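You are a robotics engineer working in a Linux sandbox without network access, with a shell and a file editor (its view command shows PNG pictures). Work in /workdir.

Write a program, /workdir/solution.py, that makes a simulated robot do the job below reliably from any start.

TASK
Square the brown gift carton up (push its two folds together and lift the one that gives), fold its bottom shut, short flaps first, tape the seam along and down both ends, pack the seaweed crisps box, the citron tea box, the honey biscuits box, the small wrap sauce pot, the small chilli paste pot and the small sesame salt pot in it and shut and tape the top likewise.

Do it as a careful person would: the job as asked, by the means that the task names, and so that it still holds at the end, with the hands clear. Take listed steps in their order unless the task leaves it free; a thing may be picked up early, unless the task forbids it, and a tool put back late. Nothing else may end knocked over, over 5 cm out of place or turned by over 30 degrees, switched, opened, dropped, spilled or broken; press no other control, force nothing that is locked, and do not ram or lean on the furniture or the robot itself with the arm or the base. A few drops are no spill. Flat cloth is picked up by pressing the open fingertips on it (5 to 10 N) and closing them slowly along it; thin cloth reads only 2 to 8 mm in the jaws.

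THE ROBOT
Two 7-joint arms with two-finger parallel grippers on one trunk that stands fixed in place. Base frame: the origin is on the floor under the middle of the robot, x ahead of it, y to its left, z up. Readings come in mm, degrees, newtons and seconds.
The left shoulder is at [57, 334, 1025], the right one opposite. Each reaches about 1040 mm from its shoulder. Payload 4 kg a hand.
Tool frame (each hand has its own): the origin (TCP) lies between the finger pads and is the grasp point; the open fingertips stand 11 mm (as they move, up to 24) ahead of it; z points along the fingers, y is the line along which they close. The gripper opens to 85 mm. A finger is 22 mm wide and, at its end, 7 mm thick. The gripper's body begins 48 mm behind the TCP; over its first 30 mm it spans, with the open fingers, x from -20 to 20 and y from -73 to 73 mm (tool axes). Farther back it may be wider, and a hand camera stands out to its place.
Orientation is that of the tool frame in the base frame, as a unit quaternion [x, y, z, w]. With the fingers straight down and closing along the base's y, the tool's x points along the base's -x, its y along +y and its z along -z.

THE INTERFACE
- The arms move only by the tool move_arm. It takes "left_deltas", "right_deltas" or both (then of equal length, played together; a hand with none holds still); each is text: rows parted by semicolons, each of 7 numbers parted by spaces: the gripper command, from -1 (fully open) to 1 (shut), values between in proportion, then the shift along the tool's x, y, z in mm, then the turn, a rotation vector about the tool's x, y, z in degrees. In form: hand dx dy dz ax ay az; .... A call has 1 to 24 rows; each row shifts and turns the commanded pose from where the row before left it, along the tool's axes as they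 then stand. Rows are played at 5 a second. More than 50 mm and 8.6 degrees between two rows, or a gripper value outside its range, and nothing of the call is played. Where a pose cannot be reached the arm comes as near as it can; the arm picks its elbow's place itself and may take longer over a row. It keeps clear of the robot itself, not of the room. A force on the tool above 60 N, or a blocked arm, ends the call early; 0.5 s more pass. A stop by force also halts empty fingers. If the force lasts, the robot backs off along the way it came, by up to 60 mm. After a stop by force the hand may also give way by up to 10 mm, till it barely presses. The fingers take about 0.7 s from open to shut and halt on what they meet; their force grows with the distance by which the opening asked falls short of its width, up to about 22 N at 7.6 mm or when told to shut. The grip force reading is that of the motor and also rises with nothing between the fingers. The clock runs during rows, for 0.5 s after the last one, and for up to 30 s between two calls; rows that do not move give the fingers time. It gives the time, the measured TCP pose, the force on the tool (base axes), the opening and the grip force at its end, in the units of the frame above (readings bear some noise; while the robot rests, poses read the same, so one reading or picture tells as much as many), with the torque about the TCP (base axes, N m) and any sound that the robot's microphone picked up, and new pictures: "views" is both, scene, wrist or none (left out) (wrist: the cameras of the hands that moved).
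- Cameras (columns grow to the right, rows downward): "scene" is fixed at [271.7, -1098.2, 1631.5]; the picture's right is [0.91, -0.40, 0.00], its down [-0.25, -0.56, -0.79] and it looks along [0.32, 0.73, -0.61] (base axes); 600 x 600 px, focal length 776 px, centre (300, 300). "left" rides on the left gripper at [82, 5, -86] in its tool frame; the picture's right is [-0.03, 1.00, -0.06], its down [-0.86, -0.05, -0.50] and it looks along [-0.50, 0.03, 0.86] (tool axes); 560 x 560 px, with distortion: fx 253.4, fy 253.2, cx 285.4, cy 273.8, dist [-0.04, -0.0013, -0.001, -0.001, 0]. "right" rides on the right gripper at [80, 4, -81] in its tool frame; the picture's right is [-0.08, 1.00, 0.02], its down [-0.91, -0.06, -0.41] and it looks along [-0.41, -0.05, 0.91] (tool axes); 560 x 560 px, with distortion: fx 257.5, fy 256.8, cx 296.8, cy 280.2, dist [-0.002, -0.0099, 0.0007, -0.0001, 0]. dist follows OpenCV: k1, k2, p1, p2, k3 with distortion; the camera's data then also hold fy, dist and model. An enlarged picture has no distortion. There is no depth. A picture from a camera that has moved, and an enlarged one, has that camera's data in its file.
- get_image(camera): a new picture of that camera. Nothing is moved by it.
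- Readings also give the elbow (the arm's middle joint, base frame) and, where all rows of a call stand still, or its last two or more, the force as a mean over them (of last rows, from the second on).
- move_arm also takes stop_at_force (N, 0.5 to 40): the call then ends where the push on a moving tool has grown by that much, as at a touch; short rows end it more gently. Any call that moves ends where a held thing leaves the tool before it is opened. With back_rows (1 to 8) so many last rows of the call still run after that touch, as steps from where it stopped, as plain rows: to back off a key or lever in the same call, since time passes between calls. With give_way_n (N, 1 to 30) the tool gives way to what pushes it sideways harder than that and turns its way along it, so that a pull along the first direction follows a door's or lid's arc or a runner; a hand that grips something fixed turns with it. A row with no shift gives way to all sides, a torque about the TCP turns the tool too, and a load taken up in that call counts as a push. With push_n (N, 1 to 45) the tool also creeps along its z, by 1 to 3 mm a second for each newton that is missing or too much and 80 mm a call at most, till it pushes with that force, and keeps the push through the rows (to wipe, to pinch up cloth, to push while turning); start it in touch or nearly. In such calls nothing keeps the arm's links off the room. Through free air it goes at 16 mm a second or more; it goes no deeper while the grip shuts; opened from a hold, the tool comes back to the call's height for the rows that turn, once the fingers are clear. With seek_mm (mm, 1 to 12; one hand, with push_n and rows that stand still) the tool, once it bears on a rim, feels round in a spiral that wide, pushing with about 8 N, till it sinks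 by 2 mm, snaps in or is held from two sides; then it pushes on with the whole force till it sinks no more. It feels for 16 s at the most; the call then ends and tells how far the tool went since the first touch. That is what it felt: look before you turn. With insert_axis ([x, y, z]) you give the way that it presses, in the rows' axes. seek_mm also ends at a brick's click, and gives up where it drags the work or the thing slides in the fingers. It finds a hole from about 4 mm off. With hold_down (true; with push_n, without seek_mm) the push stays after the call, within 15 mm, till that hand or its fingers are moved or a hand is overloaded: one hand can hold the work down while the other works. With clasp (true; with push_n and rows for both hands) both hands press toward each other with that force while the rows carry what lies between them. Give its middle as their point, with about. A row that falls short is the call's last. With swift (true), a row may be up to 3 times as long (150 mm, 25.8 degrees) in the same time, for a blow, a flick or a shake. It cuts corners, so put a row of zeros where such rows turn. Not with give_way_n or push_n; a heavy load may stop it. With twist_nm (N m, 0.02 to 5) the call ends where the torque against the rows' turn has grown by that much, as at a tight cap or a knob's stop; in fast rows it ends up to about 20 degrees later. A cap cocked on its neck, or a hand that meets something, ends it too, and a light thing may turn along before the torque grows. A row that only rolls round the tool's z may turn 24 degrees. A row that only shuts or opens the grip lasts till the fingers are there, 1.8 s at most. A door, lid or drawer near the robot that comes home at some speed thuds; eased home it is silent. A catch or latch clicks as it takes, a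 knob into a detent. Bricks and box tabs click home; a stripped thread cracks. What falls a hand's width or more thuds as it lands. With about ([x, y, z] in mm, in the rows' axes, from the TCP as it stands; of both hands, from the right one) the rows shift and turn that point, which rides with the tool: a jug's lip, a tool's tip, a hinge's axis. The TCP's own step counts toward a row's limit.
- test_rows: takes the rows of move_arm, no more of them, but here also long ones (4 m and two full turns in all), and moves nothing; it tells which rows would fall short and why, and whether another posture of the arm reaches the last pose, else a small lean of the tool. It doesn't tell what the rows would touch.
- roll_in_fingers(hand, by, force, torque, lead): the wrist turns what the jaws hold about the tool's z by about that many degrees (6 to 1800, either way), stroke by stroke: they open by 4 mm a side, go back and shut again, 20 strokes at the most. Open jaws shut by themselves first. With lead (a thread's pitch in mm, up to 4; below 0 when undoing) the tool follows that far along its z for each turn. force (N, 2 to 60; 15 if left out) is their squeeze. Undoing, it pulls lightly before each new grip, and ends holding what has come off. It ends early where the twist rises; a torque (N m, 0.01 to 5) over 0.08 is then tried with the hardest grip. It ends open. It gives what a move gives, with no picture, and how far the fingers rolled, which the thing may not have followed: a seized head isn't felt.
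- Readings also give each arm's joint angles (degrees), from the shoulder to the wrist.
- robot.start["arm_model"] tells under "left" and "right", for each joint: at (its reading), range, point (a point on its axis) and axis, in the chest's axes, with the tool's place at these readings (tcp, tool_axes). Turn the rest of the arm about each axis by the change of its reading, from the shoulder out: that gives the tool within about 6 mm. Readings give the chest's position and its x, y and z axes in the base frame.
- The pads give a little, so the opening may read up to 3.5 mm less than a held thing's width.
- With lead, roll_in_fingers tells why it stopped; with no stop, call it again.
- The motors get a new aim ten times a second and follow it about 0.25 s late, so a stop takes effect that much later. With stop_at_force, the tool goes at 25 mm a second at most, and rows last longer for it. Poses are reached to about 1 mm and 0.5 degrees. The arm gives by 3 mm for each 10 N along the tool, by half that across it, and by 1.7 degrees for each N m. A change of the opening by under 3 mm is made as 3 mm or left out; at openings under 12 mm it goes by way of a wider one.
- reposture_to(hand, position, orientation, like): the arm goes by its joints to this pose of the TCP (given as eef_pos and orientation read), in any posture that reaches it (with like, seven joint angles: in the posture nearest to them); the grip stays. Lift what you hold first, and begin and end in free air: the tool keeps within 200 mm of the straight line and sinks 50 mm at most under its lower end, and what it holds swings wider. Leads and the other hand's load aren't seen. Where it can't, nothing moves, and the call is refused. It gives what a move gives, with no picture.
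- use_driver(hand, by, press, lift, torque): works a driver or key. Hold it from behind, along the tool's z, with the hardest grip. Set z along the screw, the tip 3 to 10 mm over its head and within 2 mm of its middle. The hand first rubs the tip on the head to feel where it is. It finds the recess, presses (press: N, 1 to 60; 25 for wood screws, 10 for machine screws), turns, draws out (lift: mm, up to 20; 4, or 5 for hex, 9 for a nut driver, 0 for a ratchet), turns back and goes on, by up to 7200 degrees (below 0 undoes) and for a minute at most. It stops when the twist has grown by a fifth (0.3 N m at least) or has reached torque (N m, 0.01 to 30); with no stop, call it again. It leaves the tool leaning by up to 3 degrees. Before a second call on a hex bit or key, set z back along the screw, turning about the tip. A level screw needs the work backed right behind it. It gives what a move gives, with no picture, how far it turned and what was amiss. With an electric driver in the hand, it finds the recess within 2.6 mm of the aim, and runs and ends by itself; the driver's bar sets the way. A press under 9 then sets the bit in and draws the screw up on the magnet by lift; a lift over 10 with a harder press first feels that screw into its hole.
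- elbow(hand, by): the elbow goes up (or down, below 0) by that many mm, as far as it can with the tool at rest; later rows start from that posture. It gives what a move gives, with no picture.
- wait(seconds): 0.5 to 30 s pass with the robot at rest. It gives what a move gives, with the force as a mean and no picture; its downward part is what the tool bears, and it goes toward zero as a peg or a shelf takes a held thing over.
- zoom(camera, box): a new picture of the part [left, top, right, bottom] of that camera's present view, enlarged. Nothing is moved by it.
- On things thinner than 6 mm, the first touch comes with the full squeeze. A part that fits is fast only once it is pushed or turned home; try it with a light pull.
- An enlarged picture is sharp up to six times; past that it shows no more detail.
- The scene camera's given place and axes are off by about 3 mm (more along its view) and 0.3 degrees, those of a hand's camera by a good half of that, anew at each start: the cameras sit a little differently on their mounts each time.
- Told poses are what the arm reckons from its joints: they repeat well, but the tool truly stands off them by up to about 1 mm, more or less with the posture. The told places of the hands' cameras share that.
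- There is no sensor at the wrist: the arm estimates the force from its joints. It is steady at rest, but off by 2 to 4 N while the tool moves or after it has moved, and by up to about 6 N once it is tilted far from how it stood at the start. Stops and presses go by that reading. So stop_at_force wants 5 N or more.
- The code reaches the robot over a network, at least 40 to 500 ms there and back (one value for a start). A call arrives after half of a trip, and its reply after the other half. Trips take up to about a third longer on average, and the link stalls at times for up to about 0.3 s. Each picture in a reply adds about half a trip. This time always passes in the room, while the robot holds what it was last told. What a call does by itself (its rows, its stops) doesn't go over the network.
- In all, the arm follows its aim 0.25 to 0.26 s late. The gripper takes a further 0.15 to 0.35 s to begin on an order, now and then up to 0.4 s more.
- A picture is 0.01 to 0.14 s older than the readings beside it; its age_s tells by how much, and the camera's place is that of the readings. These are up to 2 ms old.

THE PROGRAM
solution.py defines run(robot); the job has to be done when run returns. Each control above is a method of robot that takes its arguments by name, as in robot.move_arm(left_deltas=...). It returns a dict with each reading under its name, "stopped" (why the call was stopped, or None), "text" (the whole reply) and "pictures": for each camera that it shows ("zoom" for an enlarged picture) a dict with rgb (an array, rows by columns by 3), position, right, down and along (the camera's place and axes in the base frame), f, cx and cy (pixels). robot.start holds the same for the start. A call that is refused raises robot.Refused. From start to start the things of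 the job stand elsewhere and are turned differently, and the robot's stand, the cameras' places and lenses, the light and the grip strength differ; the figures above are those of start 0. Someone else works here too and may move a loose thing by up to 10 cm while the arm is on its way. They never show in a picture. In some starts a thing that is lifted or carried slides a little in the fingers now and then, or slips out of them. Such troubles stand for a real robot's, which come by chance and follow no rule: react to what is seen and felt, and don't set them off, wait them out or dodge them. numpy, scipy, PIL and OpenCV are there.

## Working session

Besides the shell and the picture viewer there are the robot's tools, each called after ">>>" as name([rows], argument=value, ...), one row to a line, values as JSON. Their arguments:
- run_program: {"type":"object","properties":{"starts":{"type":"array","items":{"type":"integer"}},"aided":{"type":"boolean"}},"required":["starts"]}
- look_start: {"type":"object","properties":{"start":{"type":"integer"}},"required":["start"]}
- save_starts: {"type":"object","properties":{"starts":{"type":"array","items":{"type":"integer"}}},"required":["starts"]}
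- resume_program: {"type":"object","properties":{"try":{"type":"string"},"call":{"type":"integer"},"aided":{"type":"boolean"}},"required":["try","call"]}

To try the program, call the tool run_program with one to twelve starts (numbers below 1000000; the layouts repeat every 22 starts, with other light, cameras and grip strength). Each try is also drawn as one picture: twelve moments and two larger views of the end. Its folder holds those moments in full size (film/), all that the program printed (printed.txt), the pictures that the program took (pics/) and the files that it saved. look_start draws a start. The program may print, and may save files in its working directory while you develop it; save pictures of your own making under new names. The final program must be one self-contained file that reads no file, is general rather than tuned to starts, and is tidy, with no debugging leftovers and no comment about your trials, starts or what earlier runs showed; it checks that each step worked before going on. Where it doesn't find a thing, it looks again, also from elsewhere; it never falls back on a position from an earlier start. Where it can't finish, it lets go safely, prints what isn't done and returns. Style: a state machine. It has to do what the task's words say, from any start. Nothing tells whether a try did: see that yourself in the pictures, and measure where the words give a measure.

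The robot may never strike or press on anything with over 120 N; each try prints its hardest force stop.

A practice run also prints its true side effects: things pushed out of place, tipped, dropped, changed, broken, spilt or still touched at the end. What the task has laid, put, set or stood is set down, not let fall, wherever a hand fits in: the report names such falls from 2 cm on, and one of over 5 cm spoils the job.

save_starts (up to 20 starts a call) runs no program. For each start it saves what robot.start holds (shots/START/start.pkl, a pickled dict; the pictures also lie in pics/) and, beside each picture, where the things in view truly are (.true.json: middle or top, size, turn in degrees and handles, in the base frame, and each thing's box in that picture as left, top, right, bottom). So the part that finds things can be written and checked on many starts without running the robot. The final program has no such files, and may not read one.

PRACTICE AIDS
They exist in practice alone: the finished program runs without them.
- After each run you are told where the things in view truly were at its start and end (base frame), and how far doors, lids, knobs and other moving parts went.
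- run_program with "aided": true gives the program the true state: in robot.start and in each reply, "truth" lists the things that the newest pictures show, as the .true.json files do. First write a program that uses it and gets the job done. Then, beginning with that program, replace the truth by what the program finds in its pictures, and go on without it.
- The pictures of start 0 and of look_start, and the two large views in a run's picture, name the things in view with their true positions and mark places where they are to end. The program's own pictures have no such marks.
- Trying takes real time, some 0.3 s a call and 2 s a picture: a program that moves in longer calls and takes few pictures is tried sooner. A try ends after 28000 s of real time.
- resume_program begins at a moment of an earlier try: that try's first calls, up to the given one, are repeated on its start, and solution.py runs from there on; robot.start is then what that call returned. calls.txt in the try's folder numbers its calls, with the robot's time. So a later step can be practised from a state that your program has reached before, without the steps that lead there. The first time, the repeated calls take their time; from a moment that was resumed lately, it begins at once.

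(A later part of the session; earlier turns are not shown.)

>>> run_program(starts=[161,185,192,193,194,195,196,197,198,199,200,201])

```text
start 161: the program ran to its end; ended at 1241 s after 520 calls; force stops 0; side effects: none; picture: runs/112_start161/film.png
truly, at the start (base frame, mm): brown gift carton middle [610.0, -385.0, 743.0], turned -76.0 degrees; seaweed crisps box middle [621.0, 26.0, 763.0], turned -165.0 degrees; brown gift carton inside top [571.0, -394.0, 824.0], turned -76.0 degrees; citron tea box middle [737.0, -97.0, 763.0], turned -163.0 degrees; honey biscuits box middle [678.0, -36.0, 763.0], turned 167.0 degrees; small wrap sauce pot middle [800.0, -20.0, 763.0], turned 4.0 degrees; small chilli paste pot middle [694.0, 86.0, 763.0], turned 31.0 degrees; small sesame salt pot middle [732.0, 24.0, 763.0], turned -8.0 degrees; brown gift carton left bottom flap middle [524.0, -380.0, 749.0], turned to 0.0 degrees (shut 90.0, open 0.0); brown gift carton front bottom flap middle [526.0, -405.0, 743.0], turned to 0.0 degrees (shut 90.0, open 0.0); brown gift carton left wall middle [604.0, -360.0, 749.0], turned to 2.0 degrees (shut 90.0, open 0.0); brown gift carton left top flap middle [684.0, -341.0, 749.0], turned to 0.0 degrees (shut 90.0, open 0.0); brown gift carton front top flap middle [694.0, -364.0, 743.0], turned to 0.0 degrees (shut 90.0, open 0.0); brown gift carton back bottom flap middle [563.0, -560.0, 752.0], turned to 0.0 degrees (shut 90.0, open 0.0); brown gift carton back wall middle [647.0, -540.0, 752.0], turned to 178.0 degrees (shut 90.0, open 0.0); brown gift carton back top flap middle [731.0, -520.0, 752.0], turned to 0.0 degrees (shut 90.0, open 0.0)
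truly, at the end (base frame, mm): brown gift carton middle [728.0, -345.0, 788.0], turned -92.0 degrees; seaweed crisps box middle [645.0, -405.0, 802.0], turned -2.0 degrees; brown gift carton inside top [647.0, -343.0, 749.0], turned -92.0 degrees; citron tea box middle [646.0, -345.0, 800.0], turned -2.0 degrees; honey biscuits box middle [647.0, -287.0, 802.0], turned 178.0 degrees; small wrap sauce pot middle [647.0, -343.0, 764.0], turned -115.0 degrees; small chilli paste pot middle [645.0, -405.0, 766.0], turned -88.0 degrees; small sesame salt pot middle [648.0, -283.0, 766.0], turned 6.0 degrees; brown gift carton right top flap middle [643.0, -412.0, 830.0], turned to 90.0 degrees (shut 90.0, open 0.0); brown gift carton back top flap middle [605.0, -347.0, 834.0], turned to 90.1 degrees (shut 90.0, open 0.0); brown gift carton right wall middle [643.0, -452.0, 788.0], turned to 88.0 degrees (shut 90.0, open 0.0); brown gift carton back wall middle [565.0, -345.0, 788.0], turned to 92.0 degrees (shut 90.0, open 0.0); brown gift carton front top flap middle [688.0, -344.0, 834.0], turned to 90.3 degrees (shut 90.0, open 0.0); brown gift carton left top flap middle [650.0, -279.0, 830.0], turned to 90.0 degrees (shut 90.0, open 0.0); brown gift carton back bottom flap middle [605.0, -347.0, 743.0], turned to 90.0 degrees (shut 90.0, open 0.0)
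truly, parts that move: brown gift carton left bottom flap turns from 90 (shut) to 0 (open) degrees: 0 at the start, 0 to 91.8 on the way, 89.7 at the end; brown gift carton front bottom flap turns from 90 (shut) to 0 (open) degrees: 0 at the start, 0 to 90.3 on the way, 90 at the end; brown gift carton left wall turns from 90 (shut) to 0 (open) degrees: 2 at the start, 2 to 91.4 on the way, 88 at the end; brown gift carton left top flap turns from 90 (shut) to 0 (open) degrees: 0 at the start, 0 to 92.3 on the way, 90 at the end; brown gift carton front top flap turns from 90 (shut) to 0 (open) degrees: 0 at the start, -0.3 to 90.3 on the way, 90.3 at the end; brown gift carton back bottom flap turns from 90 (shut) to 0 (open) degrees: 0 at the start, 0 to 90.3 on the way, 90 at the end; brown gift carton back wall turns from 90 (shut) to 0 (open) degrees: 178 at the start, 45 to 178 on the way, 92 at the end; brown gift carton back top flap turns from 90 (shut) to 0 (open) degrees: 0 at the start, 0 to 90.3 on the way, 90.1 at the end
The carton is packed, shut and taped.

start 185: the program ran to its end; ended at 1695 s after 708 calls; force stops 0; side effects: none; picture: runs/112_start185/film.png
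truly, at the start (base frame, mm): brown gift carton middle [675.0, -173.0, 741.0], turned -97.0 degrees; seaweed crisps box middle [777.0, 211.0, 761.0], turned -18.0 degrees; brown gift carton inside top [636.0, -169.0, 822.0], turned -97.0 degrees; citron tea box middle [727.0, 53.0, 761.0], turned -28.0 degrees; honey biscuits box middle [749.0, 130.0, 761.0], turned -37.0 degrees; small wrap sauce pot middle [668.0, 153.0, 761.0], turned -44.0 degrees; small chilli paste pot middle [619.0, 62.0, 761.0], turned 106.0 degrees; small sesame salt pot middle [692.0, 221.0, 761.0], turned 54.0 degrees; brown gift carton front bottom flap middle [590.0, -163.0, 741.0], turned to 0.0 degrees (shut 90.0, open 0.0); brown gift carton left bottom flap middle [596.0, -139.0, 747.0], turned to 0.0 degrees (shut 90.0, open 0.0); brown gift carton back bottom flap middle [570.0, -322.0, 750.0], turned to 0.0 degrees (shut 90.0, open 0.0); brown gift carton right bottom flap middle [571.0, -347.0, 744.0], turned to -0.0 degrees (shut 90.0, open 0.0); brown gift carton left wall middle [678.0, -148.0, 747.0], turned to 2.0 degrees (shut 90.0, open 0.0); brown gift carton back wall middle [656.0, -332.0, 750.0], turned to 178.0 degrees (shut 90.0, open 0.0); brown gift carton right wall middle [653.0, -357.0, 744.0], turned to 2.0 degrees (shut 90.0, open 0.0); brown gift carton left top flap middle [760.0, -158.0, 747.0], turned to 0.0 degrees (shut 90.0, open 0.0)
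truly, at the end (base frame, mm): brown gift carton middle [737.0, -268.0, 786.0], turned -91.0 degrees; seaweed crisps box middle [618.0, -12.0, 757.0], turned -62.0 degrees; brown gift carton inside top [655.0, -266.0, 747.0], turned -91.0 degrees; citron tea box middle [657.0, -270.0, 798.0], turned 179.0 degrees; honey biscuits box middle [657.0, -207.0, 800.0], turned -1.0 degrees; small wrap sauce pot middle [657.0, -213.0, 764.0], turned 24.0 degrees; small chilli paste pot middle [656.0, -271.0, 762.0], turned -72.0 degrees; small sesame salt pot middle [656.0, -327.0, 764.0], turned 1.0 degrees; brown gift carton left top flap middle [657.0, -162.0, 869.0], turned to -0.0 degrees (shut 90.0, open 0.0); brown gift carton left wall middle [657.0, -162.0, 786.0], turned to 87.6 degrees (shut 90.0, open 0.0); brown gift carton left bottom flap middle [658.0, -203.0, 745.0], turned to 89.8 degrees (shut 90.0, open 0.0); goods tray middle [704.0, 134.0, 745.0], turned 161.0 degrees; brown gift carton back top flap middle [574.0, -271.0, 873.0], turned to 1.2 degrees (shut 90.0, open 0.0); brown gift carton back wall middle [573.0, -271.0, 786.0], turned to 92.4 degrees (shut 90.0, open 0.0); brown gift carton front top flap middle [737.0, -268.0, 873.0], turned to -0.2 degrees (shut 90.0, open 0.0); brown gift carton back bottom flap middle [614.0, -272.0, 741.0], turned to 90.1 degrees (shut 90.0, open 0.0)
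truly, parts that move: brown gift carton front bottom flap turns from 90 (shut) to 0 (open) degrees: 0 at the start, -0.2 to 90.3 on the way, 90.1 at the end; brown gift carton left bottom flap turns from 90 (shut) to 0 (open) degrees: 0 at the start, 0 to 92.9 on the way, 89.8 at the end; brown gift carton back bottom flap turns from 90 (shut) to 0 (open) degrees: 0 at the start, 0 to 90.3 on the way, 90.1 at the end; brown gift carton right bottom flap turns from 90 (shut) to 0 (open) degrees: -0 at the start, -0 to 92.3 on the way, 89.8 at the end; brown gift carton left wall turns from 90 (shut) to 0 (open) degrees: 2 at the start, 2 to 91.6 on the way, 87.6 at the end; brown gift carton back wall turns from 90 (shut) to 0 (open) degrees: 178 at the start, 45 to 178 on the way, 92.4 at the end; brown gift carton right wall turns from 90 (shut) to 0 (open) degrees: 2 at the start, 2 to 135 on the way, 87.6 at the end; brown gift carton left top flap turns from 90 (shut) to 0 (open) degrees: 0 at the start, 0 to 0 on the way, -0 at the end
Trouble in pack: the box has not come up with the hand
Trouble in pack: the box is not properly between the fingers
Trouble in pack: the box is not properly between the fingers
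Trouble in pack: the box is not properly between the fingers
Trouble in pack: the box is not properly between the fingers
Not done: packing 1 of the six goods; shutting and taping its top.

start 192: the program ran to its end; ended at 1502 s after 622 calls; force stops 0; side effects: none; picture: runs/112_start192/film.png
truly, at the start (base frame, mm): brown gift carton middle [653.0, -242.0, 745.0], turned -118.0 degrees; seaweed crisps box middle [761.0, -25.0, 765.0], turned -118.0 degrees; brown gift carton inside top [618.0, -223.0, 826.0], turned -118.0 degrees; citron tea box middle [669.0, -2.0, 765.0], turned -154.0 degrees; honey biscuits box middle [592.0, -8.0, 765.0], turned -85.0 degrees; small wrap sauce pot middle [671.0, 75.0, 765.0], turned -144.0 degrees; small chilli paste pot middle [595.0, 72.0, 765.0], turned -139.0 degrees; small sesame salt pot middle [759.0, 58.0, 765.0], turned 12.0 degrees; brown gift carton back bottom flap middle [501.0, -342.0, 754.0], turned to 0.0 degrees (shut 90.0, open 0.0); goods tray middle [681.0, 27.0, 749.0], turned 84.0 degrees; brown gift carton back wall middle [578.0, -383.0, 754.0], turned to 178.0 degrees (shut 90.0, open 0.0); brown gift carton front bottom flap middle [576.0, -201.0, 745.0], turned to 0.0 degrees (shut 90.0, open 0.0); brown gift carton left bottom flap middle [592.0, -181.0, 751.0], turned to 0.0 degrees (shut 90.0, open 0.0); brown gift carton left wall middle [664.0, -219.0, 751.0], turned to 2.0 degrees (shut 90.0, open 0.0); brown gift carton back top flap middle [654.0, -423.0, 754.0], turned to 0.0 degrees (shut 90.0, open 0.0); brown gift carton front top flap middle [729.0, -282.0, 745.0], turned to 0.0 degrees (shut 90.0, open 0.0)
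truly, at the end (base frame, mm): brown gift carton middle [721.0, -283.0, 790.0], turned -92.0 degrees; seaweed crisps box middle [639.0, -285.0, 802.0], turned 178.0 degrees; citron tea box middle [636.0, -343.0, 804.0], turned 178.0 degrees; honey biscuits box middle [641.0, -223.0, 804.0], turned 178.0 degrees; small wrap sauce pot middle [636.0, -344.0, 768.0], turned 38.0 degrees; small chilli paste pot middle [642.0, -224.0, 768.0], turned 175.0 degrees; small sesame salt pot middle [640.0, -283.0, 766.0], turned -127.0 degrees; brown gift carton right top flap middle [635.0, -349.0, 832.0], turned to 90.0 degrees (shut 90.0, open 0.0); brown gift carton right wall middle [635.0, -390.0, 790.0], turned to 88.1 degrees (shut 90.0, open 0.0); brown gift carton back top flap middle [598.0, -284.0, 836.0], turned to 90.3 degrees (shut 90.0, open 0.0); brown gift carton back wall middle [557.0, -282.0, 790.0], turned to 91.9 degrees (shut 90.0, open 0.0); red tape gun middle [679.0, -586.0, 772.0], turned 27.0 degrees; brown gift carton front top flap middle [680.0, -282.0, 836.0], turned to 90.3 degrees (shut 90.0, open 0.0); brown gift carton left top flap middle [643.0, -217.0, 832.0], turned to 90.0 degrees (shut 90.0, open 0.0)
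truly, parts that move: brown gift carton back bottom flap turns from 90 (shut) to 0 (open) degrees: 0 at the start, 0 to 90.3 on the way, 90 at the end; brown gift carton back wall turns from 90 (shut) to 0 (open) degrees: 178 at the start, 45 to 178 on the way, 91.9 at the end; brown gift carton front bottom flap turns from 90 (shut) to 0 (open) degrees: 0 at the start, 0 to 90.3 on the way, 90 at the end; brown gift carton left bottom flap turns from 90 (shut) to 0 (open) degrees: 0 at the start, 0 to 91.8 on the way, 89.7 at the end; brown gift carton left wall turns from 90 (shut) to 0 (open) degrees: 2 at the start, 2 to 91.6 on the way, 88.1 at the end; brown gift carton back top flap turns from 90 (shut) to 0 (open) degrees: 0 at the start, -0.1 to 90.3 on the way, 90.3 at the end; brown gift carton front top flap turns from 90 (shut) to 0 (open) degrees: 0 at the start, -0.6 to 90.3 on the way, 90.3 at the end; brown gift carton right top flap turns from 90 (shut) to 0 (open) degrees: -0 at the start, -0 to 92.3 on the way, 90 at the end
Trouble in take_gun: the tape gun is not where it was
Trouble in take_gun: the right hand has lost what it held
Trouble in pack: the box is not where it was
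The carton is packed, shut and taped.

start 193: the program ran to its end; ended at 1289 s after 540 calls; force stops 0; side effects: none; picture: runs/112_start193/film.png
truly, at the start (base frame, mm): brown gift carton middle [656.0, -323.0, 744.0], turned -98.0 degrees; seaweed crisps box middle [758.0, 35.0, 765.0], turned 90.0 degrees; brown gift carton inside top [617.0, -317.0, 826.0], turned -98.0 degrees; citron tea box middle [763.0, -40.0, 765.0], turned 7.0 degrees; honey biscuits box middle [771.0, -100.0, 765.0], turned 7.0 degrees; small wrap sauce pot middle [698.0, -133.0, 765.0], turned 27.0 degrees; small chilli paste pot middle [666.0, -54.0, 765.0], turned 65.0 degrees; small sesame salt pot middle [662.0, 26.0, 765.0], turned 43.0 degrees; brown gift carton back bottom flap middle [548.0, -469.0, 754.0], turned to 0.0 degrees (shut 90.0, open 0.0); brown gift carton front bottom flap middle [570.0, -310.0, 744.0], turned to 0.0 degrees (shut 90.0, open 0.0); brown gift carton left bottom flap middle [578.0, -286.0, 751.0], turned to 0.0 degrees (shut 90.0, open 0.0); brown gift carton back wall middle [633.0, -481.0, 754.0], turned to 178.0 degrees (shut 90.0, open 0.0); brown gift carton left wall middle [659.0, -298.0, 751.0], turned to 2.0 degrees (shut 90.0, open 0.0); brown gift carton back top flap middle [719.0, -493.0, 754.0], turned to 0.0 degrees (shut 90.0, open 0.0); brown gift carton left top flap middle [741.0, -309.0, 751.0], turned to 0.0 degrees (shut 90.0, open 0.0); brown gift carton front top flap middle [741.0, -335.0, 744.0], turned to 0.0 degrees (shut 90.0, open 0.0)
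truly, at the end (base frame, mm): brown gift carton middle [722.0, -386.0, 790.0], turned -91.0 degrees; seaweed crisps box middle [640.0, -447.0, 804.0], turned -1.0 degrees; brown gift carton inside top [640.0, -385.0, 750.0], turned -91.0 degrees; citron tea box middle [639.0, -388.0, 800.0], turned -1.0 degrees; honey biscuits box middle [641.0, -328.0, 804.0], turned 179.0 degrees; small wrap sauce pot middle [640.0, -387.0, 764.0], turned -66.0 degrees; small chilli paste pot middle [639.0, -325.0, 768.0], turned 150.0 degrees; small sesame salt pot middle [637.0, -449.0, 768.0], turned -66.0 degrees; brown gift carton back top flap middle [599.0, -389.0, 836.0], turned to 90.1 degrees (shut 90.0, open 0.0); brown gift carton right top flap middle [638.0, -453.0, 832.0], turned to 90.0 degrees (shut 90.0, open 0.0); brown gift carton back wall middle [559.0, -389.0, 790.0], turned to 92.0 degrees (shut 90.0, open 0.0); brown gift carton right wall middle [638.0, -494.0, 790.0], turned to 88.0 degrees (shut 90.0, open 0.0); brown gift carton front top flap middle [682.0, -385.0, 835.0], turned to 90.2 degrees (shut 90.0, open 0.0); brown gift carton left top flap middle [643.0, -321.0, 832.0], turned to 89.9 degrees (shut 90.0, open 0.0); brown gift carton back bottom flap middle [599.0, -389.0, 744.0], turned to 90.0 degrees (shut 90.0, open 0.0); red tape gun middle [635.0, -687.0, 772.0], turned -4.0 degrees
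truly, parts that move: brown gift carton back bottom flap turns from 90 (shut) to 0 (open) degrees: 0 at the start, 0 to 90.3 on the way, 90 at the end; brown gift carton front bottom flap turns from 90 (shut) to 0 (open) degrees: 0 at the start, -0.4 to 90.2 on the way, 90 at the end; brown gift carton left bottom flap turns from 90 (shut) to 0 (open) degrees: 0 at the start, 0 to 91.3 on the way, 89.7 at the end; brown gift carton back wall turns from 90 (shut) to 0 (open) degrees: 178 at the start, 45 to 178 on the way, 92 at the end; brown gift carton left wall turns from 90 (shut) to 0 (open) degrees: 2 at the start, 2 to 91.6 on the way, 88 at the end; brown gift carton back top flap turns from 90 (shut) to 0 (open) degrees: 0 at the start, 0 to 90.3 on the way, 90.1 at the end; brown gift carton left top flap turns from 90 (shut) to 0 (open) degrees: 0 at the start, 0 to 92.1 on the way, 89.9 at the end; brown gift carton front top flap turns from 90 (shut) to 0 (open) degrees: 0 at the start, -0.3 to 90.3 on the way, 90.2 at the end
The carton is packed, shut and taped.

start 194: the program ran to its end; ended at 1415 s after 560 calls; force stops 0; side effects: none; picture: runs/112_start194/film.png
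truly, at the start (base frame, mm): brown gift carton middle [707.0, -60.0, 739.0], turned -106.0 degrees; seaweed crisps box middle [736.0, 261.0, 759.0], turned 1.0 degrees; brown gift carton inside top [669.0, -49.0, 821.0], turned -106.0 degrees; citron tea box middle [760.0, 342.0, 759.0], turned 149.0 degrees; honey biscuits box middle [704.0, 197.0, 759.0], turned 10.0 degrees; small wrap sauce pot middle [641.0, 278.0, 759.0], turned 87.0 degrees; small chilli paste pot middle [626.0, 195.0, 759.0], turned 41.0 degrees; small sesame salt pot middle [674.0, 353.0, 759.0], turned 82.0 degrees; goods tray middle [694.0, 273.0, 743.0], turned 164.0 degrees; brown gift carton back bottom flap middle [580.0, -190.0, 749.0], turned to 0.0 degrees (shut 90.0, open 0.0); brown gift carton right bottom flap middle [577.0, -215.0, 742.0], turned to -0.0 degrees (shut 90.0, open 0.0); brown gift carton front bottom flap middle [624.0, -36.0, 739.0], turned to 0.0 degrees (shut 90.0, open 0.0); brown gift carton left bottom flap middle [635.0, -13.0, 746.0], turned to 0.0 degrees (shut 90.0, open 0.0); brown gift carton back wall middle [663.0, -214.0, 749.0], turned to 178.0 degrees (shut 90.0, open 0.0); brown gift carton right wall middle [656.0, -238.0, 742.0], turned to 2.0 degrees (shut 90.0, open 0.0); brown gift carton left wall middle [714.0, -36.0, 746.0], turned to 2.0 degrees (shut 90.0, open 0.0)
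truly, at the end (base frame, mm): brown gift carton middle [718.0, -134.0, 785.0], turned -88.0 degrees; seaweed crisps box middle [636.0, -84.0, 799.0], turned -178.0 degrees; citron tea box middle [640.0, -201.0, 799.0], turned 2.0 degrees; honey biscuits box middle [637.0, -142.0, 796.0], turned 3.0 degrees; small wrap sauce pot middle [635.0, -79.0, 763.0], turned 157.0 degrees; small chilli paste pot middle [637.0, -140.0, 761.0], turned -97.0 degrees; small sesame salt pot middle [640.0, -202.0, 763.0], turned -45.0 degrees
truly, parts that move: brown gift carton back bottom flap turns from 90 (shut) to 0 (open) degrees: 0 at the start, 0 to 90.3 on the way, 90 at the end; brown gift carton right bottom flap turns from 90 (shut) to 0 (open) degrees: -0 at the start, -0 to 90.7 on the way, 89.7 at the end; brown gift carton front bottom flap turns from 90 (shut) to 0 (open) degrees: 0 at the start, -0.1 to 90.3 on the way, 90 at the end; brown gift carton left bottom flap turns from 90 (shut) to 0 (open) degrees: 0 at the start, 0 to 92.1 on the way, 89.7 at the end; brown gift carton back wall turns from 90 (shut) to 0 (open) degrees: 178 at the start, 45 to 178 on the way, 92.1 at the end; brown gift carton right wall turns from 90 (shut) to 0 (open) degrees: 2 at the start, 2 to 135 on the way, 87.9 at the end; brown gift carton left wall turns from 90 (shut) to 0 (open) degrees: 2 at the start, 2 to 92 on the way, 87.9 at the end; brown gift carton right top flap turns from 90 (shut) to 0 (open) degrees: -0 at the start, -0 to 92.3 on the way, 90 at the end
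The carton is packed, shut and taped.

start 195: the program ran to its end; ended at 1067 s after 479 calls; force stops 0; side effects: none; picture: runs/112_start195/film.png
truly, at the start (base frame, mm): brown gift carton middle [670.0, -205.0, 732.0], turned -111.0 degrees; seaweed crisps box middle [623.0, 172.0, 752.0], turned 11.0 degrees; brown gift carton inside top [633.0, -190.0, 814.0], turned -111.0 degrees; citron tea box middle [643.0, 3.0, 752.0], turned -6.0 degrees; honey biscuits box middle [629.0, 98.0, 752.0], turned 166.0 degrees; small wrap sauce pot middle [702.0, 169.0, 752.0], turned -91.0 degrees; small chilli paste pot middle [706.0, 86.0, 752.0], turned -53.0 degrees; small sesame salt pot middle [735.0, 21.0, 752.0], turned 173.0 degrees; brown gift carton back bottom flap middle [532.0, -323.0, 742.0], turned to 0.0 degrees (shut 90.0, open 0.0); goods tray middle [664.0, 96.0, 736.0], turned 7.0 degrees; brown gift carton front bottom flap middle [590.0, -174.0, 732.0], turned to 0.0 degrees (shut 90.0, open 0.0); brown gift carton left bottom flap middle [602.0, -152.0, 739.0], turned to 0.0 degrees (shut 90.0, open 0.0); brown gift carton back wall middle [613.0, -354.0, 742.0], turned to 178.0 degrees (shut 90.0, open 0.0); brown gift carton left wall middle [679.0, -181.0, 739.0], turned to 2.0 degrees (shut 90.0, open 0.0); brown gift carton back top flap middle [693.0, -385.0, 742.0], turned to 0.0 degrees (shut 90.0, open 0.0); brown gift carton left top flap middle [756.0, -211.0, 739.0], turned to 0.0 degrees (shut 90.0, open 0.0)
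truly, at the end (base frame, mm): brown gift carton middle [722.0, -261.0, 778.0], turned -92.0 degrees; seaweed crisps box middle [636.0, -318.0, 792.0], turned 178.0 degrees; brown gift carton inside top [640.0, -258.0, 738.0], turned -92.0 degrees; citron tea box middle [636.0, -260.0, 790.0], turned -1.0 degrees; honey biscuits box middle [638.0, -200.0, 792.0], turned 178.0 degrees; small wrap sauce pot middle [636.0, -319.0, 756.0], turned 138.0 degrees; small chilli paste pot middle [639.0, -200.0, 756.0], turned 15.0 degrees; brown gift carton right top flap middle [636.0, -326.0, 820.0], turned to 90.0 degrees (shut 90.0, open 0.0); brown gift carton right wall middle [636.0, -367.0, 778.0], turned to 88.0 degrees (shut 90.0, open 0.0); brown gift carton back top flap middle [599.0, -262.0, 823.0], turned to 90.3 degrees (shut 90.0, open 0.0); brown gift carton back wall middle [558.0, -260.0, 778.0], turned to 92.0 degrees (shut 90.0, open 0.0); brown gift carton front top flap middle [681.0, -259.0, 823.0], turned to 90.3 degrees (shut 90.0, open 0.0)
truly, parts that move: brown gift carton back bottom flap turns from 90 (shut) to 0 (open) degrees: 0 at the start, 0 to 90.3 on the way, 90 at the end; brown gift carton front bottom flap turns from 90 (shut) to 0 (open) degrees: 0 at the start, -0.5 to 90.3 on the way, 90 at the end; brown gift carton left bottom flap turns from 90 (shut) to 0 (open) degrees: 0 at the start, 0 to 91.1 on the way, 89.7 at the end; brown gift carton back wall turns from 90 (shut) to 0 (open) degrees: 178 at the start, 45 to 178 on the way, 92 at the end; brown gift carton left wall turns from 90 (shut) to 0 (open) degrees: 2 at the start, 2 to 91.1 on the way, 88 at the end; brown gift carton back top flap turns from 90 (shut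) to 0 (open) degrees: 0 at the start, 0 to 90.3 on the way, 90.3 at the end; brown gift carton left top flap turns from 90 (shut) to 0 (open) degrees: 0 at the start, 0 to 91.8 on the way, 90 at the end; brown gift carton right wall turns from 90 (shut) to 0 (open) degrees: 2 at the start, 2 to 135 on the way, 88 at the end
The carton is packed, shut and taped.

start 196: the program ran to its end; ended at 1223 s after 525 calls; force stops 0; side effects: none; picture: runs/112_start196/film.png
truly, at the start (base frame, mm): brown gift carton middle [672.0, -316.0, 734.0], turned -124.0 degrees; seaweed crisps box middle [799.0, -65.0, 754.0], turned 126.0 degrees; brown gift carton inside top [640.0, -294.0, 815.0], turned -124.0 degrees; citron tea box middle [711.0, -60.0, 754.0], turned 84.0 degrees; honey biscuits box middle [629.0, -47.0, 754.0], turned -102.0 degrees; small wrap sauce pot middle [740.0, 17.0, 754.0], turned 63.0 degrees; small chilli paste pot middle [812.0, 16.0, 754.0], turned -68.0 degrees; small sesame salt pot middle [647.0, 37.0, 754.0], turned 103.0 degrees; brown gift carton back bottom flap middle [512.0, -400.0, 743.0], turned to 0.0 degrees (shut 90.0, open 0.0); brown gift carton front bottom flap middle [601.0, -267.0, 734.0], turned to 0.0 degrees (shut 90.0, open 0.0); brown gift carton left bottom flap middle [618.0, -249.0, 740.0], turned to 0.0 degrees (shut 90.0, open 0.0); brown gift carton back wall middle [583.0, -448.0, 743.0], turned to 178.0 degrees (shut 90.0, open 0.0); goods tray middle [722.0, -31.0, 738.0], turned 84.0 degrees; brown gift carton left wall middle [686.0, -295.0, 740.0], turned to 2.0 degrees (shut 90.0, open 0.0); brown gift carton back top flap middle [655.0, -496.0, 743.0], turned to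 0.0 degrees (shut 90.0, open 0.0); brown gift carton left top flap middle [755.0, -341.0, 740.0], turned to 0.0 degrees (shut 90.0, open 0.0)
truly, at the end (base frame, mm): brown gift carton middle [703.0, -329.0, 779.0], turned -92.0 degrees; seaweed crisps box middle [621.0, -329.0, 789.0], turned -2.0 degrees; brown gift carton inside top [622.0, -326.0, 740.0], turned -92.0 degrees; citron tea box middle [624.0, -270.0, 793.0], turned 177.0 degrees; honey biscuits box middle [620.0, -389.0, 793.0], turned -2.0 degrees; small wrap sauce pot middle [623.0, -267.0, 757.0], turned 110.0 degrees; small chilli paste pot middle [622.0, -329.0, 753.0], turned -173.0 degrees; small sesame salt pot middle [620.0, -390.0, 757.0], turned -120.0 degrees; brown gift carton right top flap middle [618.0, -395.0, 821.0], turned to 90.0 degrees (shut 90.0, open 0.0); brown gift carton back top flap middle [580.0, -330.0, 825.0], turned to 90.3 degrees (shut 90.0, open 0.0); brown gift carton right wall middle [617.0, -435.0, 779.0], turned to 88.0 degrees (shut 90.0, open 0.0); brown gift carton back wall middle [540.0, -328.0, 779.0], turned to 92.0 degrees (shut 90.0, open 0.0); brown gift carton front top flap middle [663.0, -327.0, 825.0], turned to 90.3 degrees (shut 90.0, open 0.0); brown gift carton left top flap middle [625.0, -263.0, 821.0], turned to 90.0 degrees (shut 90.0, open 0.0); brown gift carton back bottom flap middle [580.0, -330.0, 734.0], turned to 90.0 degrees (shut 90.0, open 0.0)
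truly, parts that move: brown gift carton back bottom flap turns from 90 (shut) to 0 (open) degrees: 0 at the start, 0 to 90.3 on the way, 90 at the end; brown gift carton front bottom flap turns from 90 (shut) to 0 (open) degrees: 0 at the start, -0.2 to 90.3 on the way, 90 at the end; brown gift carton left bottom flap turns from 90 (shut) to 0 (open) degrees: 0 at the start, 0 to 92 on the way, 89.7 at the end; brown gift carton back wall turns from 90 (shut) to 0 (open) degrees: 178 at the start, 45 to 178 on the way, 92 at the end; brown gift carton left wall turns from 90 (shut) to 0 (open) degrees: 2 at the start, 2 to 90.9 on the way, 88 at the end; brown gift carton back top flap turns from 90 (shut) to 0 (open) degrees: 0 at the start, -0.1 to 90.3 on the way, 90.3 at the end; brown gift carton left top flap turns from 90 (shut) to 0 (open) degrees: 0 at the start, 0 to 92.4 on the way, 90 at the end; brown gift carton front top flap turns from 90 (shut) to 0 (open) degrees: 0 at the start, -0.9 to 90.3 on the way, 90.3 at the end
The carton is packed, shut and taped.

start 197: the program ran to its end; ended at 1357 s after 582 calls; force stops 0; side effects: none; picture: runs/112_start197/film.png
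truly, at the start (base frame, mm): brown gift carton middle [655.0, -278.0, 751.0], turned -70.0 degrees; seaweed crisps box middle [630.0, 51.0, 771.0], turned -85.0 degrees; brown gift carton inside top [618.0, -291.0, 833.0], turned -70.0 degrees; citron tea box middle [786.0, -12.0, 771.0], turned 61.0 degrees; honey biscuits box middle [711.0, 24.0, 771.0], turned 7.0 degrees; small wrap sauce pot middle [612.0, -28.0, 771.0], turned -38.0 degrees; small chilli paste pot middle [740.0, -89.0, 771.0], turned -52.0 degrees; small sesame salt pot middle [676.0, -49.0, 771.0], turned 14.0 degrees; brown gift carton left bottom flap middle [569.0, -283.0, 758.0], turned to 0.0 degrees (shut 90.0, open 0.0); brown gift carton front bottom flap middle [574.0, -308.0, 751.0], turned to 0.0 degrees (shut 90.0, open 0.0); goods tray middle [698.0, -17.0, 755.0], turned -108.0 degrees; brown gift carton left wall middle [646.0, -254.0, 758.0], turned to 2.0 degrees (shut 90.0, open 0.0); brown gift carton back bottom flap middle [629.0, -458.0, 761.0], turned to 0.0 degrees (shut 90.0, open 0.0); brown gift carton left top flap middle [724.0, -226.0, 758.0], turned to 0.0 degrees (shut 90.0, open 0.0); brown gift carton back wall middle [710.0, -428.0, 761.0], turned to 178.0 degrees (shut 90.0, open 0.0); brown gift carton front top flap middle [736.0, -248.0, 751.0], turned to 0.0 degrees (shut 90.0, open 0.0)
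truly, at the end (base frame, mm): brown gift carton middle [712.0, -300.0, 797.0], turned -92.0 degrees; seaweed crisps box middle [627.0, -358.0, 811.0], turned 177.0 degrees; brown gift carton inside top [630.0, -297.0, 757.0], turned -92.0 degrees; citron tea box middle [629.0, -298.0, 807.0], turned 179.0 degrees; honey biscuits box middle [632.0, -239.0, 811.0], turned 178.0 degrees; small wrap sauce pot middle [628.0, -357.0, 775.0], turned -99.0 degrees; small chilli paste pot middle [630.0, -299.0, 771.0], turned -175.0 degrees; small sesame salt pot middle [631.0, -238.0, 775.0], turned 22.0 degrees; brown gift carton right top flap middle [626.0, -365.0, 839.0], turned to 90.0 degrees (shut 90.0, open 0.0); brown gift carton back top flap middle [589.0, -300.0, 842.0], turned to 90.3 degrees (shut 90.0, open 0.0); brown gift carton right wall middle [625.0, -406.0, 797.0], turned to 88.0 degrees (shut 90.0, open 0.0); brown gift carton back wall middle [548.0, -299.0, 797.0], turned to 92.0 degrees (shut 90.0, open 0.0); brown gift carton front top flap middle [671.0, -298.0, 842.0], turned to 90.3 degrees (shut 90.0, open 0.0); red tape gun middle [669.0, -666.0, 778.0], turned -21.0 degrees; brown gift carton left top flap middle [634.0, -233.0, 839.0], turned to 90.0 degrees (shut 90.0, open 0.0)
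truly, parts that move: brown gift carton left bottom flap turns from 90 (shut) to 0 (open) degrees: 0 at the start, 0 to 91.7 on the way, 89.7 at the end; brown gift carton front bottom flap turns from 90 (shut) to 0 (open) degrees: 0 at the start, -1.2 to 90.2 on the way, 90 at the end; brown gift carton left wall turns from 90 (shut) to 0 (open) degrees: 2 at the start, 2 to 91.3 on the way, 88 at the end; brown gift carton back bottom flap turns from 90 (shut) to 0 (open) degrees: 0 at the start, 0 to 90.3 on the way, 90 at the end; brown gift carton left top flap turns from 90 (shut) to 0 (open) degrees: 0 at the start, 0 to 92.7 on the way, 90 at the end; brown gift carton back wall turns from 90 (shut) to 0 (open) degrees: 178 at the start, 45 to 178 on the way, 92 at the end; brown gift carton front top flap turns from 90 (shut) to 0 (open) degrees: 0 at the start, -0.9 to 90.3 on the way, 90.3 at the end; brown gift carton back top flap turns from 90 (shut) to 0 (open) degrees: 0 at the start, -0.3 to 90.3 on the way, 90.3 at the end
Trouble in pack: the right hand met something on its way
The carton is packed, shut and taped.

start 198: the program ran to its end; ended at 1225 s after 512 calls; force stops 0; side effects: none; picture: runs/112_start198/film.png
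truly, at the start (base frame, mm): brown gift carton middle [706.0, -230.0, 738.0], turned -92.0 degrees; seaweed crisps box middle [714.0, 94.0, 758.0], turned -153.0 degrees; brown gift carton inside top [667.0, -229.0, 820.0], turned -92.0 degrees; citron tea box middle [692.0, 20.0, 758.0], turned 162.0 degrees; honey biscuits box middle [742.0, 186.0, 758.0], turned 159.0 degrees; small wrap sauce pot middle [634.0, 134.0, 758.0], turned 110.0 degrees; small chilli paste pot middle [665.0, 199.0, 758.0], turned 37.0 degrees; small sesame salt pot middle [613.0, 52.0, 758.0], turned 158.0 degrees; brown gift carton left bottom flap middle [625.0, -202.0, 745.0], turned to 0.0 degrees (shut 90.0, open 0.0); brown gift carton front bottom flap middle [620.0, -227.0, 738.0], turned to 0.0 degrees (shut 90.0, open 0.0); goods tray middle [682.0, 112.0, 742.0], turned 169.0 degrees; brown gift carton back bottom flap middle [614.0, -387.0, 748.0], turned to 0.0 degrees (shut 90.0, open 0.0); brown gift carton left wall middle [707.0, -205.0, 745.0], turned to 2.0 degrees (shut 90.0, open 0.0); brown gift carton right bottom flap middle [617.0, -412.0, 741.0], turned to -0.0 degrees (shut 90.0, open 0.0); brown gift carton back wall middle [701.0, -390.0, 748.0], turned to 178.0 degrees (shut 90.0, open 0.0); brown gift carton right wall middle [700.0, -415.0, 741.0], turned to 2.0 degrees (shut 90.0, open 0.0)
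truly, at the end (base frame, mm): brown gift carton middle [742.0, -233.0, 784.0], turned -91.0 degrees; seaweed crisps box middle [662.0, -170.0, 797.0], turned 178.0 degrees; brown gift carton inside top [660.0, -231.0, 744.0], turned -91.0 degrees; citron tea box middle [660.0, -235.0, 795.0], turned -1.0 degrees; honey biscuits box middle [660.0, -292.0, 797.0], turned -1.0 degrees; small wrap sauce pot middle [661.0, -172.0, 761.0], turned -177.0 degrees; small chilli paste pot middle [660.0, -294.0, 761.0], turned -72.0 degrees; small sesame salt pot middle [662.0, -232.0, 760.0], turned 71.0 degrees; brown gift carton right top flap middle [657.0, -300.0, 825.0], turned to 90.0 degrees (shut 90.0, open 0.0); brown gift carton right wall middle [658.0, -341.0, 784.0], turned to 88.0 degrees (shut 90.0, open 0.0); brown gift carton back top flap middle [619.0, -235.0, 829.0], turned to 90.3 degrees (shut 90.0, open 0.0); brown gift carton back wall middle [578.0, -234.0, 784.0], turned to 92.0 degrees (shut 90.0, open 0.0)
truly, parts that move: brown gift carton left bottom flap turns from 90 (shut) to 0 (open) degrees: 0 at the start, 0 to 92.3 on the way, 89.7 at the end; brown gift carton front bottom flap turns from 90 (shut) to 0 (open) degrees: 0 at the start, -0.3 to 90.3 on the way, 90 at the end; brown gift carton back bottom flap turns from 90 (shut) to 0 (open) degrees: 0 at the start, 0 to 90.3 on the way, 90 at the end; brown gift carton left wall turns from 90 (shut) to 0 (open) degrees: 2 at the start, 2 to 90.9 on the way, 88 at the end; brown gift carton right bottom flap turns from 90 (shut) to 0 (open) degrees: -0 at the start, -0 to 92.1 on the way, 89.7 at the end; brown gift carton back wall turns from 90 (shut) to 0 (open) degrees: 178 at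 the start, 45 to 178 on the way, 92 at the end; brown gift carton right wall turns from 90 (shut) to 0 (open) degrees: 2 at the start, 2 to 135 on the way, 88 at the end; brown gift carton right top flap turns from 90 (shut) to 0 (open) degrees: -0 at the start, -0 to 93.1 on the way, 90 at the end
The carton is packed, shut and taped.

start 199: the program ran to its end; ended at 1358 s after 512 calls; force stops 0; side effects: none; picture: runs/112_start199/film.png
truly, at the start (base frame, mm): brown gift carton middle [568.0, -277.0, 736.0], turned -86.0 degrees; seaweed crisps box middle [611.0, -18.0, 756.0], turned 73.0 degrees; brown gift carton inside top [528.0, -280.0, 818.0], turned -86.0 degrees; citron tea box middle [684.0, -15.0, 756.0], turned -86.0 degrees; honey biscuits box middle [761.0, -20.0, 756.0], turned 72.0 degrees; small wrap sauce pot middle [761.0, -110.0, 756.0], turned 91.0 degrees; small chilli paste pot middle [693.0, -95.0, 756.0], turned -102.0 degrees; small sesame salt pot middle [612.0, -99.0, 756.0], turned 130.0 degrees; brown gift carton back wall middle [578.0, -437.0, 745.0], turned to 178.0 degrees (shut 90.0, open 0.0); brown gift carton right wall middle [580.0, -462.0, 739.0], turned to 2.0 degrees (shut 90.0, open 0.0); brown gift carton back bottom flap middle [492.0, -443.0, 745.0], turned to 0.0 degrees (shut 90.0, open 0.0); brown gift carton back top flap middle [665.0, -431.0, 745.0], turned to 0.0 degrees (shut 90.0, open 0.0); brown gift carton right bottom flap middle [498.0, -467.0, 739.0], turned to -0.0 degrees (shut 90.0, open 0.0); brown gift carton right top flap middle [662.0, -457.0, 739.0], turned to -0.0 degrees (shut 90.0, open 0.0); brown gift carton left wall middle [566.0, -252.0,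 743.0], turned to 2.0 degrees (shut 90.0, open 0.0); brown gift carton front bottom flap middle [482.0, -283.0, 736.0], turned to 0.0 degrees (shut 90.0, open 0.0)
truly, at the end (base frame, mm): brown gift carton middle [676.0, -355.0, 782.0], turned -91.0 degrees; seaweed crisps box middle [596.0, -297.0, 795.0], turned 178.0 degrees; brown gift carton inside top [594.0, -353.0, 742.0], turned -91.0 degrees; citron tea box middle [592.0, -416.0, 795.0], turned 178.0 degrees; honey biscuits box middle [594.0, -355.0, 793.0], turned -1.0 degrees; small wrap sauce pot middle [597.0, -353.0, 757.0], turned -80.0 degrees; small chilli paste pot middle [591.0, -417.0, 759.0], turned 85.0 degrees; small sesame salt pot middle [597.0, -292.0, 759.0], turned 173.0 degrees; brown gift carton right top flap middle [591.0, -422.0, 823.0], turned to 90.0 degrees (shut 90.0, open 0.0); brown gift carton back top flap middle [553.0, -357.0, 827.0], turned to 90.3 degrees (shut 90.0, open 0.0); brown gift carton right wall middle [591.0, -463.0, 782.0], turned to 88.0 degrees (shut 90.0, open 0.0); brown gift carton back wall middle [512.0, -356.0, 782.0], turned to 92.0 degrees (shut 90.0, open 0.0); brown gift carton front top flap middle [635.0, -354.0, 827.0], turned to 90.3 degrees (shut 90.0, open 0.0); brown gift carton left top flap middle [597.0, -290.0, 823.0], turned to 90.0 degrees (shut 90.0, open 0.0); red tape gun middle [604.0, -634.0, 763.0], turned -38.0 degrees; brown gift carton back bottom flap middle [553.0, -357.0, 736.0], turned to 90.0 degrees (shut 90.0, open 0.0)
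truly, parts that move: brown gift carton back wall turns from 90 (shut) to 0 (open) degrees: 178 at the start, 45 to 178 on the way, 92 at the end; brown gift carton right wall turns from 90 (shut) to 0 (open) degrees: 2 at the start, 2 to 135 on the way, 88 at the end; brown gift carton back bottom flap turns from 90 (shut) to 0 (open) degrees: 0 at the start, 0 to 90.3 on the way, 90 at the end; brown gift carton back top flap turns from 90 (shut) to 0 (open) degrees: 0 at the start, -0.2 to 90.3 on the way, 90.3 at the end; brown gift carton right bottom flap turns from 90 (shut) to 0 (open) degrees: -0 at the start, -0 to 91.8 on the way, 89.7 at the end; brown gift carton right top flap turns from 90 (shut) to 0 (open) degrees: -0 at the start, -0 to 92.4 on the way, 90 at the end; brown gift carton left wall turns from 90 (shut) to 0 (open) degrees: 2 at the start, 2 to 91.4 on the way, 88 at the end; brown gift carton front bottom flap turns from 90 (shut) to 0 (open) degrees: 0 at the start, 0 to 90.3 on the way, 90 at the end
The carton is packed, shut and taped.

start 200: the program ran to its end; ended at 1122 s after 495 calls; force stops 0; side effects: none; picture: runs/112_start200/film.png
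truly, at the start (base frame, mm): brown gift carton middle [669.0, -205.0, 748.0], turned -92.0 degrees; seaweed crisps box middle [694.0, 50.0, 768.0], turned 136.0 degrees; brown gift carton inside top [629.0, -204.0, 830.0], turned -92.0 degrees; citron tea box middle [765.0, 76.0, 768.0], turned -46.0 degrees; honey biscuits box middle [617.0, 16.0, 768.0], turned 133.0 degrees; small wrap sauce pot middle [651.0, 115.0, 768.0], turned 30.0 degrees; small chilli paste pot middle [725.0, 161.0, 768.0], turned 15.0 degrees; small sesame salt pot middle [579.0, 106.0, 768.0], turned 179.0 degrees; brown gift carton left bottom flap middle [588.0, -177.0, 755.0], turned to 0.0 degrees (shut 90.0, open 0.0); brown gift carton front bottom flap middle [583.0, -202.0, 748.0], turned to 0.0 degrees (shut 90.0, open 0.0); brown gift carton back bottom flap middle [576.0, -361.0, 757.0], turned to 0.0 degrees (shut 90.0, open 0.0); brown gift carton left wall middle [670.0, -180.0, 755.0], turned to 2.0 degrees (shut 90.0, open 0.0); brown gift carton back wall middle [662.0, -365.0, 757.0], turned to 178.0 degrees (shut 90.0, open 0.0); brown gift carton left top flap middle [752.0, -183.0, 755.0], turned to 0.0 degrees (shut 90.0, open 0.0); brown gift carton front top flap middle [755.0, -209.0, 748.0], turned to 0.0 degrees (shut 90.0, open 0.0); brown gift carton back top flap middle [749.0, -368.0, 757.0], turned to 0.0 degrees (shut 90.0, open 0.0)
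truly, at the end (base frame, mm): brown gift carton middle [728.0, -263.0, 794.0], turned -92.0 degrees; seaweed crisps box middle [648.0, -202.0, 807.0], turned 178.0 degrees; brown gift carton inside top [646.0, -260.0, 754.0], turned -92.0 degrees; citron tea box middle [644.0, -323.0, 807.0], turned 178.0 degrees; honey biscuits box middle [646.0, -264.0, 804.0], turned 179.0 degrees; small wrap sauce pot middle [648.0, -203.0, 771.0], turned 11.0 degrees; small chilli paste pot middle [645.0, -326.0, 771.0], turned 13.0 degrees; small sesame salt pot middle [648.0, -263.0, 768.0], turned -93.0 degrees; brown gift carton right top flap middle [643.0, -329.0, 835.0], turned to 90.0 degrees (shut 90.0, open 0.0); brown gift carton right wall middle [642.0, -370.0, 794.0], turned to 87.9 degrees (shut 90.0, open 0.0); brown gift carton back top flap middle [605.0, -264.0, 839.0], turned to 90.3 degrees (shut 90.0, open 0.0); brown gift carton back wall middle [564.0, -263.0, 794.0], turned to 92.1 degrees (shut 90.0, open 0.0); brown gift carton front top flap middle [688.0, -262.0, 839.0], turned to 90.3 degrees (shut 90.0, open 0.0); red tape gun middle [722.0, -568.0, 775.0], turned 5.0 degrees
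truly, parts that move: brown gift carton left bottom flap turns from 90 (shut) to 0 (open) degrees: 0 at the start, 0 to 91.1 on the way, 89.7 at the end; brown gift carton front bottom flap turns from 90 (shut) to 0 (open) degrees: 0 at the start, -0.1 to 90.3 on the way, 90 at the end; brown gift carton back bottom flap turns from 90 (shut) to 0 (open) degrees: 0 at the start, 0 to 90.3 on the way, 90 at the end; brown gift carton left wall turns from 90 (shut) to 0 (open) degrees: 2 at the start, 2 to 90.6 on the way, 87.9 at the end; brown gift carton back wall turns from 90 (shut) to 0 (open) degrees: 178 at the start, 45 to 178 on the way, 92.1 at the end; brown gift carton left top flap turns from 90 (shut) to 0 (open) degrees: 0 at the start, 0 to 91.5 on the way, 90 at the end; brown gift carton front top flap turns from 90 (shut) to 0 (open) degrees: 0 at the start, -0.4 to 90.3 on the way, 90.3 at the end; brown gift carton back top flap turns from 90 (shut) to 0 (open) degrees: 0 at the start, 0 to 90.3 on the way, 90.3 at the end
The carton is packed, shut and taped.

start 201: the program ran to its end; ended at 1381 s after 522 calls; force stops 0; side effects: none; picture: runs/112_start201/film.png
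truly, at the start (base frame, mm): seaweed crisps box middle [736.0, -89.0, 755.0], turned -132.0 degrees; brown gift carton inside top [591.0, -356.0, 817.0], turned -102.0 degrees; citron tea box middle [691.0, -151.0, 755.0], turned 145.0 degrees; honey biscuits box middle [761.0, -7.0, 755.0], turned -25.0 degrees; small wrap sauce pot middle [692.0, 34.0, 755.0], turned -154.0 degrees; small chilli paste pot middle [629.0, -97.0, 755.0], turned 115.0 degrees; small sesame salt pot middle [650.0, -27.0, 755.0], turned 130.0 degrees; brown gift carton left bottom flap middle [555.0, -323.0, 742.0], turned to 0.0 degrees (shut 90.0, open 0.0); brown gift carton front bottom flap middle [546.0, -346.0, 735.0], turned to 0.0 degrees (shut 90.0, open 0.0); brown gift carton back bottom flap middle [513.0, -503.0, 744.0], turned to 0.0 degrees (shut 90.0, open 0.0); brown gift carton left wall middle [635.0, -340.0, 742.0], turned to 2.0 degrees (shut 90.0, open 0.0); brown gift carton right bottom flap middle [512.0, -528.0, 738.0], turned to -0.0 degrees (shut 90.0, open 0.0); brown gift carton back wall middle [598.0, -521.0, 744.0], turned to 178.0 degrees (shut 90.0, open 0.0); brown gift carton right wall middle [592.0, -545.0, 738.0], turned to 2.0 degrees (shut 90.0, open 0.0); brown gift carton left top flap middle [716.0, -356.0, 742.0], turned to 0.0 degrees (shut 90.0, open 0.0); brown gift carton front top flap middle [715.0, -382.0, 735.0], turned to 0.0 degrees (shut 90.0, open 0.0)
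truly, at the end (base frame, mm): brown gift carton middle [692.0, -384.0, 780.0], turned -92.0 degrees; honey biscuits box middle [609.0, -445.0, 794.0], turned 177.0 degrees; small wrap sauce pot middle [609.0, -445.0, 758.0], turned 111.0 degrees; brown gift carton right top flap middle [606.0, -450.0, 822.0], turned to 90.0 degrees (shut 90.0, open 0.0); brown gift carton back top flap middle [569.0, -385.0, 826.0], turned to 90.3 degrees (shut 90.0, open 0.0); brown gift carton back wall middle [528.0, -384.0, 780.0], turned to 92.0 degrees (shut 90.0, open 0.0); brown gift carton right wall middle [606.0, -491.0, 780.0], turned to 88.0 degrees (shut 90.0, open 0.0); brown gift carton front top flap middle [651.0, -383.0, 826.0], turned to 90.3 degrees (shut 90.0, open 0.0); brown gift carton left top flap middle [614.0, -318.0, 822.0], turned to 90.0 degrees (shut 90.0, open 0.0); red tape gun middle [603.0, -724.0, 762.0], turned -36.0 degrees; brown gift carton left wall middle [614.0, -277.0, 780.0], turned to 88.0 degrees (shut 90.0, open 0.0); brown gift carton left bottom flap middle [614.0, -318.0, 739.0], turned to 89.7 degrees (shut 90.0, open 0.0)
truly, parts that move: brown gift carton left bottom flap turns from 90 (shut) to 0 (open) degrees: 0 at the start, 0 to 92.2 on the way, 89.7 at the end; brown gift carton front bottom flap turns from 90 (shut) to 0 (open) degrees: 0 at the start, -0.3 to 90.3 on the way, 90 at the end; brown gift carton back bottom flap turns from 90 (shut) to 0 (open) degrees: 0 at the start, 0 to 90.3 on the way, 90 at the end; brown gift carton left wall turns from 90 (shut) to 0 (open) degrees: 2 at the start, 2 to 135 on the way, 88 at the end; brown gift carton right bottom flap turns from 90 (shut) to 0 (open) degrees: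 -0 at the start, -0 to 92 on the way, 89.7 at the end; brown gift carton back wall turns from 90 (shut) to 0 (open) degrees: 178 at the start, 45 to 178 on the way, 92 at the end; brown gift carton right wall turns from 90 (shut) to 0 (open) degrees: 2 at the start, 2 to 135 on the way, 88 at the end; brown gift carton left top flap turns from 90 (shut) to 0 (open) degrees: 0 at the start, 0 to 92.3 on the way, 90 at the end
The carton is packed, shut and taped.
```

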